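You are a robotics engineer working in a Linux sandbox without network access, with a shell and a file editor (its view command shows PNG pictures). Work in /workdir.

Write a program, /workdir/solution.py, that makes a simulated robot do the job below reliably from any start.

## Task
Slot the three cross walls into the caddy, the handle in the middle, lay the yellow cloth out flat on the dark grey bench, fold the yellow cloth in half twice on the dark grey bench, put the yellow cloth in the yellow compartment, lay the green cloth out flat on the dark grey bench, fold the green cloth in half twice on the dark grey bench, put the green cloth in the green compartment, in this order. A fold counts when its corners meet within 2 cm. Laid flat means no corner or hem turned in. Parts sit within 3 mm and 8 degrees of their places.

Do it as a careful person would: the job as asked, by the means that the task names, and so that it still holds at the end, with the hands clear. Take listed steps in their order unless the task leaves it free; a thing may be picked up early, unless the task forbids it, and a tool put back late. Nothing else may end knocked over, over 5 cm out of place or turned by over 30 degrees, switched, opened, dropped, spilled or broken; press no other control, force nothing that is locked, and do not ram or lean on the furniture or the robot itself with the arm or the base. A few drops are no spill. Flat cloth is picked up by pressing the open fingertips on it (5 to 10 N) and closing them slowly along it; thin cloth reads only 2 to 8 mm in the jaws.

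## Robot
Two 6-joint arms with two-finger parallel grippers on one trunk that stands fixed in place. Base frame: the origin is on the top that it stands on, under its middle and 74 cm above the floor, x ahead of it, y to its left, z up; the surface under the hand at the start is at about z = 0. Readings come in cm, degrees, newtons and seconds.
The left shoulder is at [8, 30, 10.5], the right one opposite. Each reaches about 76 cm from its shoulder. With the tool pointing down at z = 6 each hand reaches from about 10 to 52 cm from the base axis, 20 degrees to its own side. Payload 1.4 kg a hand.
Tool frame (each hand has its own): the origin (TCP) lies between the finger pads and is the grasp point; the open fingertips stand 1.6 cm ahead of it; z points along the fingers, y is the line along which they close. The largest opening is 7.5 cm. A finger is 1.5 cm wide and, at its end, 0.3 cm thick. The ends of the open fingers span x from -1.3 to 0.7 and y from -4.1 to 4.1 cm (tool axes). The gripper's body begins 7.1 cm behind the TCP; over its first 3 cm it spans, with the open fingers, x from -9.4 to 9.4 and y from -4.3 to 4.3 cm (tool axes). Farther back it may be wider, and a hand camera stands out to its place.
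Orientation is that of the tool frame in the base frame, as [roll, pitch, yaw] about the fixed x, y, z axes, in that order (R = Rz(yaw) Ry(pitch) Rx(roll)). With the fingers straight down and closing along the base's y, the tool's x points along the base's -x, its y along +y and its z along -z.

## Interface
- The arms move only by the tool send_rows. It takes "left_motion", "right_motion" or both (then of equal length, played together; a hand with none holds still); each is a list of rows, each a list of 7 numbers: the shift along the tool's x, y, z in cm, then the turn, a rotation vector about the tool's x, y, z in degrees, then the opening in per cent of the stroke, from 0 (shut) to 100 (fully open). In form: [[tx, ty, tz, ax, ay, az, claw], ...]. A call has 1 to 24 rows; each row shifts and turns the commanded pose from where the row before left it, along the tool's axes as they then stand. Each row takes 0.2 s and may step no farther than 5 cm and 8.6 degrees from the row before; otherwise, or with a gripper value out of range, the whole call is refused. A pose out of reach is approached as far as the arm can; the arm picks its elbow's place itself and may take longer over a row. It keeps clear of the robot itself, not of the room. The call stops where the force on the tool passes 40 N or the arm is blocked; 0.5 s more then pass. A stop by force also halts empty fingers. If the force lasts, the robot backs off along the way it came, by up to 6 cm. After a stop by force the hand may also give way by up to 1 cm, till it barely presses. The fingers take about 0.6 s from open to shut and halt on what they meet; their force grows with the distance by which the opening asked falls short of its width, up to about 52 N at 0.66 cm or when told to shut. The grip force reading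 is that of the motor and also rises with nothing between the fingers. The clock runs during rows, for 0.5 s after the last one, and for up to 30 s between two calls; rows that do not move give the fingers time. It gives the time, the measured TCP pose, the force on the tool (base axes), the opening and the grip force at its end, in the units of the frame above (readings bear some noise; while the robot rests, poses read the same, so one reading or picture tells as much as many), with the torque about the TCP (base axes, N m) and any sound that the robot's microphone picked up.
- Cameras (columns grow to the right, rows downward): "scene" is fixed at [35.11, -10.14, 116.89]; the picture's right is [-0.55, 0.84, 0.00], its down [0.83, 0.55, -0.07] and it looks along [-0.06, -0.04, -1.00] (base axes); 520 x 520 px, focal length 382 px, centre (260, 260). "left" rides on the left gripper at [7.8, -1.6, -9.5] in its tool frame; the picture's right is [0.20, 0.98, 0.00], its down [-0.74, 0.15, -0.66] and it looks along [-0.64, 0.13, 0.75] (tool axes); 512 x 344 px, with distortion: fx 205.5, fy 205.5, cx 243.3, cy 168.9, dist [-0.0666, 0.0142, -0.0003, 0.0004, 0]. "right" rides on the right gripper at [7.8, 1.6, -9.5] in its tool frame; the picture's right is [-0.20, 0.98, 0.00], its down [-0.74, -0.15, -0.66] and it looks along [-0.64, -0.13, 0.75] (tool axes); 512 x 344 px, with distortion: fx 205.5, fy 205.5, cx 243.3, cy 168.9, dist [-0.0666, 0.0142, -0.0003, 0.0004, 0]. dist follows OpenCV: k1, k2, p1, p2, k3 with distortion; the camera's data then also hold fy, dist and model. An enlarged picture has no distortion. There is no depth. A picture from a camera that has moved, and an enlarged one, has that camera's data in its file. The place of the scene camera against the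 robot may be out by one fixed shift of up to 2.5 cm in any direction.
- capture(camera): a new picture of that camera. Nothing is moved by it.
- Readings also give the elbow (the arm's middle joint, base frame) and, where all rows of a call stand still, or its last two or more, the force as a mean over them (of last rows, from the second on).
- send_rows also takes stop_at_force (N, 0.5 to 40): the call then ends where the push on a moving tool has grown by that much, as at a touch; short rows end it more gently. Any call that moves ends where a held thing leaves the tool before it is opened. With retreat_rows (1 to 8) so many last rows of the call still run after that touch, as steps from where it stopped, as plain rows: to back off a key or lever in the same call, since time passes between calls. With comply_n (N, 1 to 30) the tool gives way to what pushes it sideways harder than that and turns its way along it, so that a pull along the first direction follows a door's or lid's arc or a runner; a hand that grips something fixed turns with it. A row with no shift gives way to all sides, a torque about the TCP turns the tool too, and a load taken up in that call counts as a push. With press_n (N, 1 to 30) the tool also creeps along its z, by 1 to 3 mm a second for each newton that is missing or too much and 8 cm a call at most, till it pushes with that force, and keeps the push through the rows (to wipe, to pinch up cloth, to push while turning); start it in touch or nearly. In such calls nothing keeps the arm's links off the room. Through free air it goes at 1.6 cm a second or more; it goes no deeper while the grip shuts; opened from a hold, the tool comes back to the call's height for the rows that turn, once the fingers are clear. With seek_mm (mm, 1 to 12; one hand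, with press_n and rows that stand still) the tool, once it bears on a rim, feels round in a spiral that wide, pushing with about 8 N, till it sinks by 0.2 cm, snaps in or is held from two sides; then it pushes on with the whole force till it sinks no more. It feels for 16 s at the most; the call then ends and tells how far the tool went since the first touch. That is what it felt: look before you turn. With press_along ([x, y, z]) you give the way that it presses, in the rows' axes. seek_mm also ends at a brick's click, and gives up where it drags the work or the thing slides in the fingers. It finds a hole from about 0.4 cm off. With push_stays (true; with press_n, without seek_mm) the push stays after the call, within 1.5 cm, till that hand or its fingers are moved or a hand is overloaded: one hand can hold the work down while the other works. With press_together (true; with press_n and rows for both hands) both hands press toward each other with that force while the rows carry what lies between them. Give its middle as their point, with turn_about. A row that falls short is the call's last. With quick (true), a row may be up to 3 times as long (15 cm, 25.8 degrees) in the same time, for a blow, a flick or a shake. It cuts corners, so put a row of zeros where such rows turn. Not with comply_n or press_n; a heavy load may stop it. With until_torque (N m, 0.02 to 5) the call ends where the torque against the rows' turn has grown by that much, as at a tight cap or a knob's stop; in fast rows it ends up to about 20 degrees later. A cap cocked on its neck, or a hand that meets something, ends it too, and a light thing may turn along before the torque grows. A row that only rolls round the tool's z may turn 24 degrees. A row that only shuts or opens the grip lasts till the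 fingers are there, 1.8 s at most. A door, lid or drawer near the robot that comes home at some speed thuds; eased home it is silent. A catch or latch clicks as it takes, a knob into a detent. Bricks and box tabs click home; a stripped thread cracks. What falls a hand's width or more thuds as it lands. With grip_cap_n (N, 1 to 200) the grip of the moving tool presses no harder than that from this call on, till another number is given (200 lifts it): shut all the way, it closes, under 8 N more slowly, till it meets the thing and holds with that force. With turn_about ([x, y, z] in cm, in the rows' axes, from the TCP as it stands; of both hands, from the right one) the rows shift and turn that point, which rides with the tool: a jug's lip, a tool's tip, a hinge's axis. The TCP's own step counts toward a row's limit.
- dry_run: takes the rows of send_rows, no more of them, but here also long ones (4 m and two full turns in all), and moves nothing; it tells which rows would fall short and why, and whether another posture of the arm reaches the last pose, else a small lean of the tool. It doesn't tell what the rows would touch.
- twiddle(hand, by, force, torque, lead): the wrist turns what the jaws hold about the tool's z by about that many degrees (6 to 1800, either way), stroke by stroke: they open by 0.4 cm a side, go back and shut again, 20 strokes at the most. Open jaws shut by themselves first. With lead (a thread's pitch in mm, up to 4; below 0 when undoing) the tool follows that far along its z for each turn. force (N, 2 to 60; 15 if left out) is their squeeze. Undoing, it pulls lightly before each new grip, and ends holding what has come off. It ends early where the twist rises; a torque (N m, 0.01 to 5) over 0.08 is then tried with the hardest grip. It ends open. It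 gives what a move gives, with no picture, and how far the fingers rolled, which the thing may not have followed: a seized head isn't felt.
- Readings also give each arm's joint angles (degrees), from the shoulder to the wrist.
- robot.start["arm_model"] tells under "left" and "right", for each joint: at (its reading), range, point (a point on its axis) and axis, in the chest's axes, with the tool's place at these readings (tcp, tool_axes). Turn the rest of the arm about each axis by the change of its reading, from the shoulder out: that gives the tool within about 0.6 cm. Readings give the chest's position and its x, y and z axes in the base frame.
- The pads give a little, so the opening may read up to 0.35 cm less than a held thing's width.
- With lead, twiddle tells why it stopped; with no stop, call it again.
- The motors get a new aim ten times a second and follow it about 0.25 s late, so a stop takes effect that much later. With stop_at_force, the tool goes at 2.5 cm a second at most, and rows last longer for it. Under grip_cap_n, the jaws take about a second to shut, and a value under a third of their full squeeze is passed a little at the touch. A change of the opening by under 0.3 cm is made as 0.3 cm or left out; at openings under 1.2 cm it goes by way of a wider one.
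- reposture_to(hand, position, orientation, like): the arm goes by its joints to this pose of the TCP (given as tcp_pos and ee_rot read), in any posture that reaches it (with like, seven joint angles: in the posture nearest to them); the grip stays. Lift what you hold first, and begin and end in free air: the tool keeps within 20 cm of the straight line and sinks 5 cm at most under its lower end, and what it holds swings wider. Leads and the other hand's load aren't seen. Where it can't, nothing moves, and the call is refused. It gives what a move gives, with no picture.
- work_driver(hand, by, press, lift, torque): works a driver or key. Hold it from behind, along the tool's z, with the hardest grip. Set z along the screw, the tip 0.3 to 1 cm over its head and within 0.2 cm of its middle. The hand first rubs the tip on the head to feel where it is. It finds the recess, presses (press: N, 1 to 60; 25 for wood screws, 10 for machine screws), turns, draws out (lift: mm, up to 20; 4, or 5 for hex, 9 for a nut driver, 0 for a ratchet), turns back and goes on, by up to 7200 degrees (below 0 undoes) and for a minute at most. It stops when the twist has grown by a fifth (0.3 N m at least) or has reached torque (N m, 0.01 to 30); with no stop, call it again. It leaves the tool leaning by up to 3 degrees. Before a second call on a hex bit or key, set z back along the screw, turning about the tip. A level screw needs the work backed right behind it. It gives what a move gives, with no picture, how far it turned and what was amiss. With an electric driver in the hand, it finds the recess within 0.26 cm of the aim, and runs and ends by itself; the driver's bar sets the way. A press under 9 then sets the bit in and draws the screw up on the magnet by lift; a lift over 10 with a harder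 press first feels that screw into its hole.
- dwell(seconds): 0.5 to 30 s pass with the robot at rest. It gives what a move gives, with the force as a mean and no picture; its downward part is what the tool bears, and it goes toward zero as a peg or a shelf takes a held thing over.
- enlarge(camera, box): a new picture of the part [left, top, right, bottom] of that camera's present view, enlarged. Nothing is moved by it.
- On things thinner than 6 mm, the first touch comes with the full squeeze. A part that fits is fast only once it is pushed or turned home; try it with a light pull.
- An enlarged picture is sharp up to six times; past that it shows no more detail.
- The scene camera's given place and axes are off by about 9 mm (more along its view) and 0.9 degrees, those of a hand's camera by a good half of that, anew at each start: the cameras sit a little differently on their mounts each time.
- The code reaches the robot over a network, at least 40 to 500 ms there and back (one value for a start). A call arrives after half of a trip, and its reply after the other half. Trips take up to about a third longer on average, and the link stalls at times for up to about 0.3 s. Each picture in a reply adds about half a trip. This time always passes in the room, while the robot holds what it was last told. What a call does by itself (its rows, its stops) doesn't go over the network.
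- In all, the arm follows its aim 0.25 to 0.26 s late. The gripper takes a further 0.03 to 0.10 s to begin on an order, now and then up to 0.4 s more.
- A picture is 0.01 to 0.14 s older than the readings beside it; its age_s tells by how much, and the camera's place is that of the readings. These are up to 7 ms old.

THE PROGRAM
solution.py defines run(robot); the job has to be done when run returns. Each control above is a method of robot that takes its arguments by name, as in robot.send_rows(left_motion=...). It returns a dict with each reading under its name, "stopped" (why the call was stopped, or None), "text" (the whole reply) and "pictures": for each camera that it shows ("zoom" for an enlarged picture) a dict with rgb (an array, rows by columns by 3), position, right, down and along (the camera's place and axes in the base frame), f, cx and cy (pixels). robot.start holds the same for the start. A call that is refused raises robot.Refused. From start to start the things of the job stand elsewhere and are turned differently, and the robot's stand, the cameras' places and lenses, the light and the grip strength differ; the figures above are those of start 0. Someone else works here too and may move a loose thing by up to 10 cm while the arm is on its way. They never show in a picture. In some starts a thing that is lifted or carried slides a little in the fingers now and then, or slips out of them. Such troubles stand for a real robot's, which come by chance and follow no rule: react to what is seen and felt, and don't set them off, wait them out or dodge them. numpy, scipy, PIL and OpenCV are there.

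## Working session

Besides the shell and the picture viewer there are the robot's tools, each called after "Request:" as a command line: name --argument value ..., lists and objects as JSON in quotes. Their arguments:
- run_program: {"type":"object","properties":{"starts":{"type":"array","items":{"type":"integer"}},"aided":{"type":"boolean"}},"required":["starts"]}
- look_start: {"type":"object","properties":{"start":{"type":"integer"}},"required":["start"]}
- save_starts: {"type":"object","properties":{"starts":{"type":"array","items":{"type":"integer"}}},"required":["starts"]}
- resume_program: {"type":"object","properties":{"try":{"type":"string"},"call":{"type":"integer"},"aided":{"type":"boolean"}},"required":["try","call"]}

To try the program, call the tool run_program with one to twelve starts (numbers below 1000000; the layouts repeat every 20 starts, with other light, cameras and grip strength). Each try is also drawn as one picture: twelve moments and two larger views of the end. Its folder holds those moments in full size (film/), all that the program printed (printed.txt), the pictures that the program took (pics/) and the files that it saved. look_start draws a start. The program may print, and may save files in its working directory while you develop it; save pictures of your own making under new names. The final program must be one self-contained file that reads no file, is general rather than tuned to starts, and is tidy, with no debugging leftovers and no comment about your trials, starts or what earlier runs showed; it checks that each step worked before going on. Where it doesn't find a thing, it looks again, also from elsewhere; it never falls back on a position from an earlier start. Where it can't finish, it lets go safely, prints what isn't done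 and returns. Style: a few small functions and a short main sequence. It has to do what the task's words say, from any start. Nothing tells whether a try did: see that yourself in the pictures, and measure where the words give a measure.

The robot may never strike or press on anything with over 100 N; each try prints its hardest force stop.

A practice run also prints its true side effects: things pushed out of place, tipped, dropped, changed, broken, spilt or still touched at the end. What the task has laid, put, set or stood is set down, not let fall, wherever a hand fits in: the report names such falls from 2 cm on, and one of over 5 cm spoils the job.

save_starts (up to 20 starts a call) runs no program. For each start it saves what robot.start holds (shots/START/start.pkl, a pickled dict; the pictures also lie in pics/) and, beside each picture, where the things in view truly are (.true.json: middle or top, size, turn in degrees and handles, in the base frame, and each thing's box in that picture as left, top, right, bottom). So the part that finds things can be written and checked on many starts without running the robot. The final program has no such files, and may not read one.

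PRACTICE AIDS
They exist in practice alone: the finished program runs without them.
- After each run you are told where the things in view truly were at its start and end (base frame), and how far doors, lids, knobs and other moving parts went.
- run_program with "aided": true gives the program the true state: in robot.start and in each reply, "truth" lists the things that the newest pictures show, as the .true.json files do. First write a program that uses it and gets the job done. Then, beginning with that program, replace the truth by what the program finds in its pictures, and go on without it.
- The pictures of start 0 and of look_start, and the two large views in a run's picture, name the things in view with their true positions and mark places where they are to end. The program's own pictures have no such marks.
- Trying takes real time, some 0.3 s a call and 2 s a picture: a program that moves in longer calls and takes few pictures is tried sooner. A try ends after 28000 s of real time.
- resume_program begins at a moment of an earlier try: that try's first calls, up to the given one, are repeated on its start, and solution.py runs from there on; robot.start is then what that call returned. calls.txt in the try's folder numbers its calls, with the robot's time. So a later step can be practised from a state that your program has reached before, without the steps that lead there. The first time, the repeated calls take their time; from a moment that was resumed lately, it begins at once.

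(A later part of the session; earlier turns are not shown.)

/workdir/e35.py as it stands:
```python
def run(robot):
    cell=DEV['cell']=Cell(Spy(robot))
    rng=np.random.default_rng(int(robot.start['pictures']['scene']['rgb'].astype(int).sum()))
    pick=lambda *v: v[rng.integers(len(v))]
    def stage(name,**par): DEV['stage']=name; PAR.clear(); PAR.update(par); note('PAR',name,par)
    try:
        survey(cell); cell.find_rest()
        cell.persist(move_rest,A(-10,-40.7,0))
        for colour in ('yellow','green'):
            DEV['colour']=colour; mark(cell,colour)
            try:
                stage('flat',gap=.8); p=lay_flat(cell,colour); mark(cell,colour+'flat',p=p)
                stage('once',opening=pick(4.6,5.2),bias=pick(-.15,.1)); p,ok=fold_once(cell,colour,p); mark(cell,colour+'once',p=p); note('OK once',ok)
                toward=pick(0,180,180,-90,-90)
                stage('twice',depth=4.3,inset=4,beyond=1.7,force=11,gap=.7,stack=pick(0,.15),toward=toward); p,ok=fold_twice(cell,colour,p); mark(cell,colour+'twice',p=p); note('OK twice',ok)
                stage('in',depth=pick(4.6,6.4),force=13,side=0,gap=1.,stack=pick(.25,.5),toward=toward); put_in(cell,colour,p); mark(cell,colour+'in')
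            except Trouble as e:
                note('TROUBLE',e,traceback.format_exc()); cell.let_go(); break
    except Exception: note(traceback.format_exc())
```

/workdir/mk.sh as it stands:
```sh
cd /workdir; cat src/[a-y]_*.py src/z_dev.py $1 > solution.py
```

Request:
run_program --starts '[80,81,82,83,84,85,86,87,88,89,90,91]' --aided true

```text
start 80: the program ran to its end; ended at 110 s after 58 calls; force stops 0; side effects: caddy divider is still touched; picture: runs/071_start80/film.png
truly, at the start (base frame, cm): end wall middle [27.3, -18.4, 2.3], turned 165.0 degrees; handle wall middle [28.1, -15.3, 3.6], turned 165.0 degrees; end wall middle [28.9, -12.2, 2.3], turned 165.0 degrees; yellow cloth middle [43.2, -65.6, 0.0], its own corners [[59.5, -76.8, -2.7], [54.6, -49.3, 0.1], [26.7, -54.8, 0.1], [32.8, -82.3, 0.3]], 100% lying open; dark grey bench top [18.5, -29.0, 0.0], turned 90.0 degrees; yellow compartment top [40.4, 5.5, 0.5], turned 90.0 degrees; green cloth middle [15.8, -65.2, 0.1], its own corners [[25.3, -83.5, 0.1], [33.9, -56.8, 0.1], [7.1, -47.6, 0.1], [-1.6, -74.4, 0.1]], 100% lying open; green compartment top [21.6, 5.5, 0.5], turned 90.0 degrees; wall rest middle [28.1, -15.3, 0.8], turned 75.0 degrees; cloth caddy middle [31.0, 5.5, 2.0], turned 90.0 degrees
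truly, at the end (base frame, cm): end wall middle [28.4, -18.9, 2.3], turned 166.0 degrees; handle wall middle [30.3, -16.1, 3.7], turned 166.0 degrees; end wall middle [29.9, -12.7, 2.3], turned 166.0 degrees; yellow cloth middle [43.2, -65.6, 0.0], its own corners [[59.5, -76.8, -2.7], [54.6, -49.3, 0.1], [26.7, -54.8, 0.1], [32.8, -82.3, 0.3]], 100% lying open; dark grey bench top [18.5, -29.0, 0.0], turned 90.0 degrees; yellow compartment top [40.4, 5.5, 0.5], turned 90.0 degrees; green cloth middle [15.8, -65.2, 0.1], its own corners [[25.3, -83.5, 0.1], [33.9, -56.8, 0.1], [7.1, -47.6, 0.1], [-1.6, -74.4, 0.1]], 100% lying open; green compartment top [21.6, 5.5, 0.5], turned 90.0 degrees; wall rest middle [29.5, -15.9, 0.8], turned 76.0 degrees; cloth caddy middle [31.0, 5.5, 2.0], turned 90.0 degrees; wipes carton middle [-8.0, 24.0, 5.5], turned 86.0 degrees

start 81: the program ran to its end; ended at 114 s after 52 calls; force stops 3, the hardest at 45 N; side effects: caddy divider is still touched; picture: runs/071_start81/film.png
truly, at the start (base frame, cm): end wall middle [19.2, -18.5, 2.3], turned 155.0 degrees; handle wall middle [20.5, -15.6, 3.6], turned 155.0 degrees; end wall middle [21.9, -12.7, 2.3], turned 155.0 degrees; yellow cloth middle [38.9, -61.6, 0.0], its own corners [[54.2, -75.4, 0.1], [52.8, -47.3, 0.1], [24.5, -48.3, 0.1], [25.8, -76.4, 0.1]], 100% lying open; dark grey bench top [18.5, -29.0, 0.0], turned 90.0 degrees; yellow compartment top [40.4, 5.5, 0.5], turned 90.0 degrees; green cloth middle [13.1, -65.6, 0.1], its own corners [[29.8, -77.7, 0.1], [25.4, -49.9, 0.2], [-2.7, -53.9, 0.1], [1.7, -81.7, 0.1]], 100% lying open; green compartment top [21.6, 5.5, 0.5], turned 90.0 degrees; wall rest middle [20.5, -15.6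, 0.8], turned 65.0 degrees; cloth caddy middle [31.0, 5.5, 2.0], turned 90.0 degrees
truly, at the end (base frame, cm): end wall middle [19.5, -18.5, 2.2], turned 155.0 degrees; handle wall middle [21.1, -15.3, 3.6], turned 155.0 degrees; end wall middle [22.2, -12.7, 2.2], turned 155.0 degrees; yellow cloth middle [38.9, -61.6, 0.0], its own corners [[54.2, -75.4, 0.1], [52.8, -47.3, 0.1], [24.5, -48.3, 0.1], [25.8, -76.4, 0.1]], 100% lying open; dark grey bench top [18.5, -29.0, 0.0], turned 90.0 degrees; yellow compartment top [40.4, 5.5, 0.5], turned 90.0 degrees; green cloth middle [13.1, -65.6, 0.1], its own corners [[29.8, -77.7, 0.1], [25.4, -49.9, 0.2], [-2.7, -53.9, 0.1], [1.7, -81.7, 0.1]], 100% lying open; green compartment top [21.6, 5.5, 0.5], turned 90.0 degrees; wall rest middle [20.8, -15.6, 0.7], turned 65.0 degrees; cloth caddy middle [31.0, 5.5, 2.0], turned 90.0 degrees; wipes carton middle [-8.0, 24.0, 5.5], turned 86.0 degrees

start 82: the program ran to its end; ended at 96 s after 56 calls; force stops 2, the hardest at 42 N; side effects: caddy divider is still touched; picture: runs/071_start82/film.png
truly, at the start (base frame, cm): end wall middle [29.9, -26.4, 2.3], turned 157.0 degrees; handle wall middle [31.1, -23.4, 3.6], turned 157.0 degrees; end wall middle [32.3, -20.5, 2.3], turned 157.0 degrees; yellow cloth middle [36.7, -59.3, 0.1], its own corners [[49.9, -75.1, 0.1], [52.5, -47.1, 0.1], [24.3, -44.0, 0.1], [21.7, -72.0, 0.3]], 100% lying open; dark grey bench top [13.5, -29.0, 0.0], turned 90.0 degrees; yellow compartment top [35.4, 5.5, 0.5], turned 90.0 degrees; green cloth middle [6.9, -61.0, 0.0], its own corners [[19.7, -77.2, 0.1], [23.0, -49.2, 0.1], [-5.1, -45.4, 0.1], [-8.4, -73.4, 0.1]], 100% lying open; green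 compartment top [16.6, 5.5, 0.5], turned 90.0 degrees; wall rest middle [31.1, -23.4, 0.8], turned 67.0 degrees; cloth caddy middle [26.0, 5.5, 2.0], turned 90.0 degrees
truly, at the end (base frame, cm): end wall middle [31.2, -26.2, 2.2], turned 162.0 degrees; handle wall middle [33.3, -23.7, 4.3], turned 160.0 degrees; end wall middle [33.3, -20.2, 2.2], turned 162.0 degrees; yellow cloth middle [36.7, -59.3, 0.1], its own corners [[49.9, -75.1, 0.1], [52.5, -47.1, 0.1], [24.3, -44.0, 0.1], [21.7, -72.0, 0.3]], 100% lying open; dark grey bench top [13.5, -29.0, 0.0], turned 90.0 degrees; yellow compartment top [35.4, 5.5, 0.5], turned 90.0 degrees; green cloth middle [6.9, -61.0, 0.0], its own corners [[19.7, -77.2, 0.1], [23.0, -49.2, 0.1], [-5.1, -45.4, 0.1], [-8.4, -73.4, 0.1]], 100% lying open; green compartment top [16.6, 5.5, 0.5], turned 90.0 degrees; wall rest middle [32.3, -23.3, 0.7], turned 72.0 degrees; cloth caddy middle [26.0, 5.5, 2.0], turned 90.0 degrees

start 83: the program ran to its end; ended at 106 s after 58 calls; force stops 0; side effects: caddy divider is still touched; picture: runs/071_start83/film.png
truly, at the start (base frame, cm): end wall middle [26.5, -19.2, 2.3], turned 162.0 degrees; handle wall middle [27.4, -16.2, 3.6], turned 162.0 degrees; end wall middle [28.4, -13.1, 2.3], turned 162.0 degrees; yellow cloth middle [43.9, -64.1, 0.0], its own corners [[55.8, -81.0, 0.1], [58.3, -53.3, -3.7], [32.8, -47.8, 0.1], [27.9, -75.6, 0.1]], 100% lying open; dark grey bench top [18.5, -29.0, 0.0], turned 90.0 degrees; yellow compartment top [40.4, 5.5, 0.5], turned 90.0 degrees; green cloth middle [14.5, -67.4, 0.0], its own corners [[28.9, -82.1, 0.1], [29.3, -54.0, 0.1], [0.9, -53.2, 0.1], [0.6, -81.3, 0.1]], 100% lying open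; green compartment top [21.6, 5.5, 0.5], turned 90.0 degrees; wall rest middle [27.4, -16.2, 0.8], turned 72.0 degrees; cloth caddy middle [31.0, 5.5, 2.0], turned 90.0 degrees
truly, at the end (base frame, cm): end wall middle [27.4, -19.7, 2.2], turned 163.0 degrees; handle wall middle [30.1, -17.3, 3.9], turned 163.0 degrees; end wall middle [29.3, -13.6, 2.2], turned 163.0 degrees; yellow cloth middle [43.9, -64.1, 0.0], its own corners [[55.8, -81.0, 0.1], [58.3, -53.3, -3.7], [32.8, -47.8, 0.1], [27.9, -75.6, 0.1]], 100% lying open; dark grey bench top [18.5, -29.0, 0.0], turned 90.0 degrees; yellow compartment top [40.4, 5.5, 0.5], turned 90.0 degrees; green cloth middle [14.5, -67.4, 0.0], its own corners [[28.9, -82.1, 0.1], [29.3, -54.0, 0.1], [0.9, -53.2, 0.1], [0.6, -81.3, 0.1]], 100% lying open; green compartment top [21.6, 5.5, 0.5], turned 90.0 degrees; wall rest middle [28.6, -16.7, 0.7], turned 73.0 degrees; cloth caddy middle [31.0, 5.5, 2.0], turned 90.0 degrees; wipes carton middle [-8.0, 24.0, 5.5], turned 86.0 degrees

start 84: the program ran to its end; ended at 98 s after 50 calls; force stops 1, the hardest at 40 N; side effects: caddy end1 is still touched; caddy divider is still touched; picture: runs/071_start84/film.png
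truly, at the start (base frame, cm): end wall middle [25.0, -26.5, 2.3], turned -143.0 degrees; handle wall middle [23.1, -24.0, 3.6], turned -143.0 degrees; end wall middle [21.2, -21.4, 2.3], turned -143.0 degrees; yellow cloth middle [36.0, -59.9, 0.1], its own corners [[51.4, -73.6, 0.1], [49.8, -45.5, 0.1], [21.4, -46.7, 0.1], [23.1, -74.8, 0.3]], 100% lying open; dark grey bench top [13.5, -29.0, 0.0], turned 90.0 degrees; yellow compartment top [35.4, 5.5, 0.5], turned 90.0 degrees; green cloth middle [8.8, -65.7, 0.1], its own corners [[23.9, -79.7, 0.1], [22.9, -51.7, 0.2], [-5.5, -52.2, 0.1], [-4.4, -80.3, 0.1]], 100% lying open; green compartment top [16.6, 5.5, 0.5], turned 90.0 degrees; wall rest middle [23.1, -24.0, 0.8], turned 127.0 degrees; cloth caddy middle [26.0, 5.5, 2.0], turned 90.0 degrees
truly, at the end (base frame, cm): end wall middle [30.4, -27.0, 2.3], turned -144.0 degrees; handle wall middle [29.0, -24.4, 3.6], turned -144.0 degrees; end wall middle [26.1, -22.1, 2.2], turned -144.0 degrees; yellow cloth middle [36.0, -59.9, 0.1], its own corners [[51.4, -73.6, 0.1], [49.8, -45.5, 0.1], [21.4, -46.7, 0.1], [23.1, -74.8, 0.3]], 100% lying open; dark grey bench top [13.5, -29.0, 0.0], turned 90.0 degrees; yellow compartment top [35.4, 5.5, 0.5], turned 90.0 degrees; green cloth middle [8.8, -65.7, 0.1], its own corners [[23.9, -79.7, 0.1], [22.9, -51.7, 0.2], [-5.5, -52.2, 0.1], [-4.4, -80.3, 0.1]], 100% lying open; green compartment top [16.6, 5.5, 0.5], turned 90.0 degrees; wall rest middle [28.9, -24.1, 0.8], turned 126.0 degrees; cloth caddy middle [26.0, 5.5, 2.0], turned 90.0 degrees; wipes carton middle [-13.0, 24.0, 5.5], turned 86.0 degrees

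start 85: the program ran to its end; ended at 127 s after 57 calls; force stops 0; side effects: none; picture: runs/071_start85/film.png
truly, at the start (base frame, cm): end wall middle [32.7, -21.4, 2.3], turned -143.0 degrees; handle wall middle [30.7, -18.9, 3.6], turned -143.0 degrees; end wall middle [28.8, -16.3, 2.3], turned -143.0 degrees; yellow cloth middle [34.2, -58.8, 0.0], its own corners [[49.8, -72.3, 0.1], [47.8, -44.3, 0.1], [19.5, -45.8, 0.1], [21.5, -73.8, 0.1]], 100% lying open; yellow compartment top [35.4, 5.5, 0.5], turned 90.0 degrees; green cloth middle [7.6, -63.2, 0.1], its own corners [[24.2, -75.3, 0.1], [19.9, -47.5, 0.2], [-8.2, -51.5, 0.1], [-3.8, -79.3, 0.1]], 100% lying open; green compartment top [16.6, 5.5, 0.5], turned 90.0 degrees; wall rest middle [30.7, -18.9, 0.8], turned 127.0 degrees; cloth caddy middle [26.0, 5.5, 2.0], turned 90.0 degrees
truly, at the end (base frame, cm): end wall middle [35.7, -21.4, 2.3], turned -139.0 degrees; handle wall middle [35.3, -17.4, 3.6], turned -139.0 degrees; end wall middle [31.6, -16.5, 2.3], turned -138.0 degrees; yellow cloth middle [34.2, -58.8, 0.0], its own corners [[49.8, -72.3, 0.1], [47.8, -44.3, 0.1], [19.5, -45.8, 0.1], [21.5, -73.8, 0.1]], 100% lying open; dark grey bench top [13.5, -29.0, 0.0], turned 90.0 degrees; yellow compartment top [35.4, 5.5, 0.5], turned 90.0 degrees; green cloth middle [7.6, -63.2, 0.1], its own corners [[24.2, -75.3, 0.1], [19.9, -47.5, 0.2], [-8.2, -51.5, 0.1], [-3.8, -79.3, 0.1]], 100% lying open; green compartment top [16.6, 5.5, 0.5], turned 90.0 degrees; wall rest middle [34.1, -18.5, 0.8], turned 131.0 degrees; cloth caddy middle [26.0, 5.5, 2.0], turned 90.0 degrees; wipes carton middle [-13.0, 24.0, 5.5], turned 86.0 degrees

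start 86: the program ran to its end; ended at 109 s after 56 calls; force stops 1, the hardest at 44 N; side effects: caddy divider is still touched; picture: runs/071_start86/film.png
truly, at the start (base frame, cm): end wall middle [26.0, -22.8, 2.3], turned 165.0 degrees; handle wall middle [26.8, -19.7, 3.6], turned 165.0 degrees; end wall middle [27.6, -16.6, 2.3], turned 165.0 degrees; yellow cloth middle [35.5, -66.4, 0.0], its own corners [[47.2, -83.4, 0.1], [52.4, -55.7, 0.1], [24.5, -50.1, 0.1], [19.4, -77.7, 0.1]], 100% lying open; dark grey bench top [13.5, -29.0, 0.0], turned 90.0 degrees; yellow compartment top [35.4, 5.5, 0.5], turned 90.0 degrees; green cloth middle [9.3, -65.5, 0.1], its own corners [[21.0, -82.5, 0.1], [26.2, -54.8, 0.1], [-1.6, -49.2, 0.1], [-6.8, -76.8, 0.1]], 100% lying open; green compartment top [16.6, 5.5, 0.5], turned 90.0 degrees; wall rest middle [26.8, -19.7, 0.8], turned 75.0 degrees; cloth caddy middle [26.0, 5.5, 2.0], turned 90.0 degrees
truly, at the end (base frame, cm): end wall middle [26.7, -20.5, 2.2], turned 163.0 degrees; handle wall middle [30.8, -18.5, 3.8], turned 163.0 degrees; end wall middle [30.1, -14.9, 2.2], turned 163.0 degrees; yellow cloth middle [35.5, -66.4, 0.0], its own corners [[47.2, -83.4, 0.1], [52.4, -55.7, 0.1], [24.5, -50.1, 0.1], [19.4, -77.7, 0.1]], 100% lying open; dark grey bench top [13.5, -29.0, 0.0], turned 90.0 degrees; yellow compartment top [35.4, 5.5, 0.5], turned 90.0 degrees; green cloth middle [9.3, -65.5, 0.1], its own corners [[21.0, -82.5, 0.1], [26.2, -54.8, 0.1], [-1.6, -49.2, 0.1], [-6.8, -76.8, 0.1]], 100% lying open; green compartment top [16.6, 5.5, 0.5], turned 90.0 degrees; wall rest middle [29.2, -18.0, 0.7], turned 73.0 degrees; cloth caddy middle [26.0, 5.5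, 2.0], turned 90.0 degrees

start 87: the program ran to its end; ended at 107 s after 54 calls; force stops 3, the hardest at 42 N; side effects: caddy divider is still touched; picture: runs/071_start87/film.png
truly, at the start (base frame, cm): end wall middle [27.3, -17.7, 2.3], turned -145.0 degrees; handle wall middle [25.5, -15.1, 3.6], turned -145.0 degrees; end wall middle [23.7, -12.5, 2.3], turned -145.0 degrees; yellow cloth middle [35.9, -66.9, 0.1], its own corners [[48.9, -82.9, 0.1], [51.8, -54.9, 0.1], [23.7, -51.5, 0.1], [20.8, -79.5, 0.3]], 100% lying open; dark grey bench top [13.5, -29.0, 0.0], turned 90.0 degrees; yellow compartment top [35.4, 5.5, 0.5], turned 90.0 degrees; green cloth middle [10.4, -60.7, 0.1], its own corners [[24.0, -76.2, 0.1], [25.9, -48.1, 0.1], [-2.4, -45.8, 0.1], [-4.2, -73.8, 0.1]], 100% lying open; green compartment top [16.6, 5.5, 0.5], turned 90.0 degrees; wall rest middle [25.5, -15.1, 0.8], turned 125.0 degrees; cloth caddy middle [26.0, 5.5, 2.0], turned 90.0 degrees
truly, at the end (base frame, cm): end wall middle [28.2, -17.7, 2.2], turned -145.0 degrees; handle wall middle [27.9, -14.4, 3.7], turned -145.0 degrees; end wall middle [24.4, -12.5, 2.2], turned -145.0 degrees; yellow cloth middle [35.9, -66.9, 0.1], its own corners [[48.9, -82.9, 0.1], [51.8, -54.9, 0.1], [23.7, -51.5, 0.1], [20.8, -79.5, 0.3]], 100% lying open; dark grey bench top [13.5, -29.0, 0.0], turned 90.0 degrees; yellow compartment top [35.4, 5.5, 0.5], turned 90.0 degrees; green cloth middle [10.4, -60.7, 0.1], its own corners [[24.0, -76.2, 0.1], [25.9, -48.1, 0.1], [-2.4, -45.8, 0.1], [-4.2, -73.8, 0.1]], 100% lying open; green compartment top [16.6, 5.5, 0.5], turned 90.0 degrees; wall rest middle [26.3, -15.1, 0.7], turned 125.0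 degrees; cloth caddy middle [26.0, 5.5, 2.0], turned 90.0 degrees; wipes carton middle [-13.0, 24.0, 5.5], turned 86.0 degrees

start 88: the program ran to its end; ended at 109 s after 55 calls; force stops 3, the hardest at 42 N; side effects: caddy divider is still touched; picture: runs/071_start88/film.png
truly, at the start (base frame, cm): end wall middle [22.8, -17.9, 2.3], turned -157.0 degrees; handle wall middle [21.5, -15.0, 3.6], turned -157.0 degrees; end wall middle [20.3, -12.0, 2.3], turned -157.0 degrees; yellow cloth middle [38.1, -58.9, 0.0], its own corners [[50.6, -75.3, 0.1], [53.5, -47.5, -2.2], [26.4, -43.1, 0.1], [22.6, -71.0, 0.1]], 100% lying open; dark grey bench top [13.5, -29.0, 0.0], turned 90.0 degrees; yellow compartment top [35.4, 5.5, 0.5], turned 90.0 degrees; green cloth middle [11.3, -68.4, 0.1], its own corners [[24.4, -84.3, 0.1], [27.2, -56.3, 0.1], [-1.0, -53.1, 0.1], [-3.7, -81.1, 0.1]], 100% lying open; green compartment top [16.6, 5.5, 0.5], turned 90.0 degrees; wall rest middle [21.5, -15.0, 0.8], turned 113.0 degrees; cloth caddy middle [26.0, 5.5, 2.0], turned 90.0 degrees
truly, at the end (base frame, cm): end wall middle [23.1, -18.0, 2.2], turned -157.0 degrees; handle wall middle [23.3, -14.5, 3.7], turned -156.0 degrees; end wall middle [20.6, -12.1, 2.2], turned -157.0 degrees; yellow cloth middle [38.1, -58.9, 0.0], its own corners [[50.6, -75.3, 0.1], [53.5, -47.5, -2.2], [26.4, -43.1, 0.1], [22.6, -71.0, 0.1]], 100% lying open; dark grey bench top [13.5, -29.0, 0.0], turned 90.0 degrees; yellow compartment top [35.4, 5.5, 0.5], turned 90.0 degrees; green cloth middle [11.3, -68.4, 0.1], its own corners [[24.4, -84.3, 0.1], [27.2, -56.3, 0.1], [-1.0, -53.1, 0.1], [-3.7, -81.1, 0.1]], 100% lying open; green compartment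 top [16.6, 5.5, 0.5], turned 90.0 degrees; wall rest middle [21.9, -15.0, 0.7], turned 113.0 degrees; cloth caddy middle [26.0, 5.5, 2.0], turned 90.0 degrees

start 89: the program ran to its end; ended at 121 s after 58 calls; force stops 0; side effects: caddy divider is still touched; picture: runs/071_start89/film.png
truly, at the start (base frame, cm): end wall middle [23.6, -17.8, 2.3], turned -176.0 degrees; handle wall middle [23.4, -14.6, 3.6], turned -176.0 degrees; end wall middle [23.2, -11.4, 2.3], turned -176.0 degrees; yellow cloth middle [38.0, -60.6, 0.0], its own corners [[48.3, -78.5, 0.1], [53.4, -51.4, -3.7], [28.5, -43.4, 0.1], [21.0, -70.5, 0.1]], 100% lying open; dark grey bench top [13.5, -29.0, 0.0], turned 90.0 degrees; yellow compartment top [35.4, 5.5, 0.5], turned 90.0 degrees; green cloth middle [13.1, -61.0, 0.1], its own corners [[27.7, -75.6, 0.1], [27.8, -47.5, 0.2], [-0.6, -46.9, 0.1], [-0.7, -75.0, 0.1]], 100% lying open; green compartment top [16.6, 5.5, 0.5], turned 90.0 degrees; wall rest middle [23.4, -14.6, 0.8], turned 94.0 degrees; cloth caddy middle [26.0, 5.5, 2.0], turned 90.0 degrees
truly, at the end (base frame, cm): end wall middle [25.2, -15.9, 2.3], turned -178.0 degrees; handle wall middle [26.8, -12.6, 3.7], turned -178.0 degrees; end wall middle [25.1, -9.5, 2.3], turned -178.0 degrees; yellow cloth middle [38.0, -60.6, 0.0], its own corners [[48.3, -78.5, 0.1], [53.4, -51.4, -3.7], [28.5, -43.4, 0.1], [21.0, -70.5, 0.1]], 100% lying open; dark grey bench top [13.5, -29.0, 0.0], turned 90.0 degrees; yellow compartment top [35.4, 5.5, 0.5], turned 90.0 degrees; green cloth middle [13.1, -61.0, 0.1], its own corners [[27.7, -75.6, 0.1], [27.8, -47.5, 0.2], [-0.6, -46.9, 0.1], [-0.7, -75.0, 0.1]], 100% lying open;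 green compartment top [16.6, 5.5, 0.5], turned 90.0 degrees; wall rest middle [25.8, -12.7, 0.8], turned 92.0 degrees; cloth caddy middle [26.0, 5.5, 2.0], turned 90.0 degrees

start 90: the program ran to its end; ended at 109 s after 58 calls; force stops 0; side effects: caddy divider is still touched; picture: runs/071_start90/film.png
truly, at the start (base frame, cm): end wall middle [29.4, -23.1, 2.3], turned 174.0 degrees; handle wall middle [29.7, -19.9, 3.6], turned 174.0 degrees; end wall middle [30.1, -16.8, 2.3], turned 174.0 degrees; yellow cloth middle [39.0, -66.0, 0.0], its own corners [[52.2, -81.9, 0.1], [53.2, -54.0, -3.0], [26.7, -50.7, 0.1], [24.0, -78.7, 0.3]], 100% lying open; dark grey bench top [13.5, -29.0, 0.0], turned 90.0 degrees; yellow compartment top [35.4, 5.5, 0.5], turned 90.0 degrees; green cloth middle [12.1, -60.5, 0.1], its own corners [[24.0, -77.3, 0.2], [28.8, -49.6, 0.1], [1.0, -44.3, 0.1], [-3.8, -72.0, 0.1]], 100% lying open; green compartment top [16.6, 5.5, 0.5], turned 90.0 degrees; wall rest middle [29.7, -19.9, 0.8], turned 84.0 degrees; cloth caddy middle [26.0, 5.5, 2.0], turned 90.0 degrees
truly, at the end (base frame, cm): end wall middle [32.1, -22.7, 2.2], turned 172.0 degrees; handle wall middle [34.9, -20.0, 3.8], turned 172.0 degrees; end wall middle [33.5, -16.5, 2.2], turned 171.0 degrees; yellow cloth middle [39.0, -66.0, 0.0], its own corners [[52.2, -81.9, 0.1], [53.2, -54.0, -3.0], [26.7, -50.7, 0.1], [24.0, -78.7, 0.3]], 100% lying open; yellow compartment top [35.4, 5.5, 0.5], turned 90.0 degrees; green cloth middle [12.1, -60.5, 0.1], its own corners [[24.0, -77.3, 0.2], [28.8, -49.6, 0.1], [1.0, -44.3, 0.1], [-3.8, -72.0, 0.1]], 100% lying open; green compartment top [16.6, 5.5, 0.5], turned 90.0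 degrees; wall rest middle [33.4, -19.7, 0.7], turned 82.0 degrees; cloth caddy middle [26.0, 5.5, 2.0], turned 90.0 degrees

start 91: the program ran to its end; ended at 123 s after 58 calls; force stops 0; side effects: caddy divider is still touched; picture: runs/071_start91/film.png
truly, at the start (base frame, cm): end wall middle [31.4, -20.7, 2.3], turned 176.0 degrees; handle wall middle [31.6, -17.5, 3.6], turned 176.0 degrees; end wall middle [31.8, -14.3, 2.3], turned 176.0 degrees; yellow cloth middle [44.3, -66.8, 0.0], its own corners [[59.3, -79.3, -3.2], [57.0, -51.4, 0.1], [28.8, -54.8, 0.1], [32.7, -82.7, 0.1]], 100% lying open; dark grey bench top [18.5, -29.0, 0.0], turned 90.0 degrees; yellow compartment top [40.4, 5.5, 0.5], turned 90.0 degrees; green cloth middle [16.2, -71.2, 0.1], its own corners [[34.1, -81.5, 0.3], [26.8, -54.3, 0.1], [-0.8, -61.3, 0.1], [6.6, -88.4, 0.1]], 100% lying open; green compartment top [21.6, 5.5, 0.5], turned 90.0 degrees; wall rest middle [31.6, -17.5, 0.8], turned 86.0 degrees; cloth caddy middle [31.0, 5.5, 2.0], turned 90.0 degrees
truly, at the end (base frame, cm): end wall middle [33.2, -21.1, 2.3], turned 177.0 degrees; handle wall middle [34.1, -18.1, 3.7], turned 177.0 degrees; end wall middle [33.4, -14.7, 2.3], turned 177.0 degrees; yellow cloth middle [44.3, -66.8, 0.0], its own corners [[59.3, -79.3, -3.2], [57.0, -51.4, 0.1], [28.8, -54.8, 0.1], [32.7, -82.7, 0.1]], 100% lying open; dark grey bench top [18.5, -29.0, 0.0], turned 90.0 degrees; yellow compartment top [40.4, 5.5, 0.5], turned 90.0 degrees; green cloth middle [16.2, -71.2, 0.1], its own corners [[34.1, -81.5, 0.3], [26.8, -54.3, 0.1], [-0.8, -61.3, 0.1], [6.6, -88.4, 0.1]], 100% lying open; green compartment top [21.6, 5.5, 0.5], turned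 90.0 degrees; wall rest middle [33.2, -18.0, 0.8], turned 87.0 degrees; cloth caddy middle [31.0, 5.5, 2.0], turned 90.0 degrees; wipes carton middle [-8.0, 24.0, 5.5], turned 86.0 degrees
```

```bash
cd /workdir && sed -i "s/^        cell.persist(move_rest,A(-10,-40.7,0))/        for index in (0,1,-1): slot_wall(cell,index)\n        cell.persist(move_rest,A(-10,-40.7,0))/" e35.py && bash mk.sh e35.py && tail -22 solution.py | head -12 && python3 mockc.py 200 0
```

```text
    cell,extra=restore(robot,run,name); DEV['colour']='green' if 'green' in name else 'yellow'
    return cell,extra,run,name
def run(robot):
    cell=DEV['cell']=Cell(Spy(robot))
    rng=np.random.default_rng(int(robot.start['pictures']['scene']['rgb'].astype(int).sum()))
    pick=lambda *v: v[rng.integers(len(v))]
    def stage(name,**par): DEV['stage']=name; PAR.clear(); PAR.update(par); note('PAR',name,par)
    try:
        survey(cell); cell.find_rest()
        for index in (0,1,-1): slot_wall(cell,index)
        cell.persist(move_rest,A(-10,-40.7,0))
        for colour in ('yellow','green'):
0 ut 26.2 w [0.4, 0.4]
## greenflat call 256 t=449.0
## greenonce call 279 t=491.6
## greentwice call 337 t=595.8
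RETRY put_in Lost('the fingers did not get all the layers')
## greenin call 390 t=676.4
```

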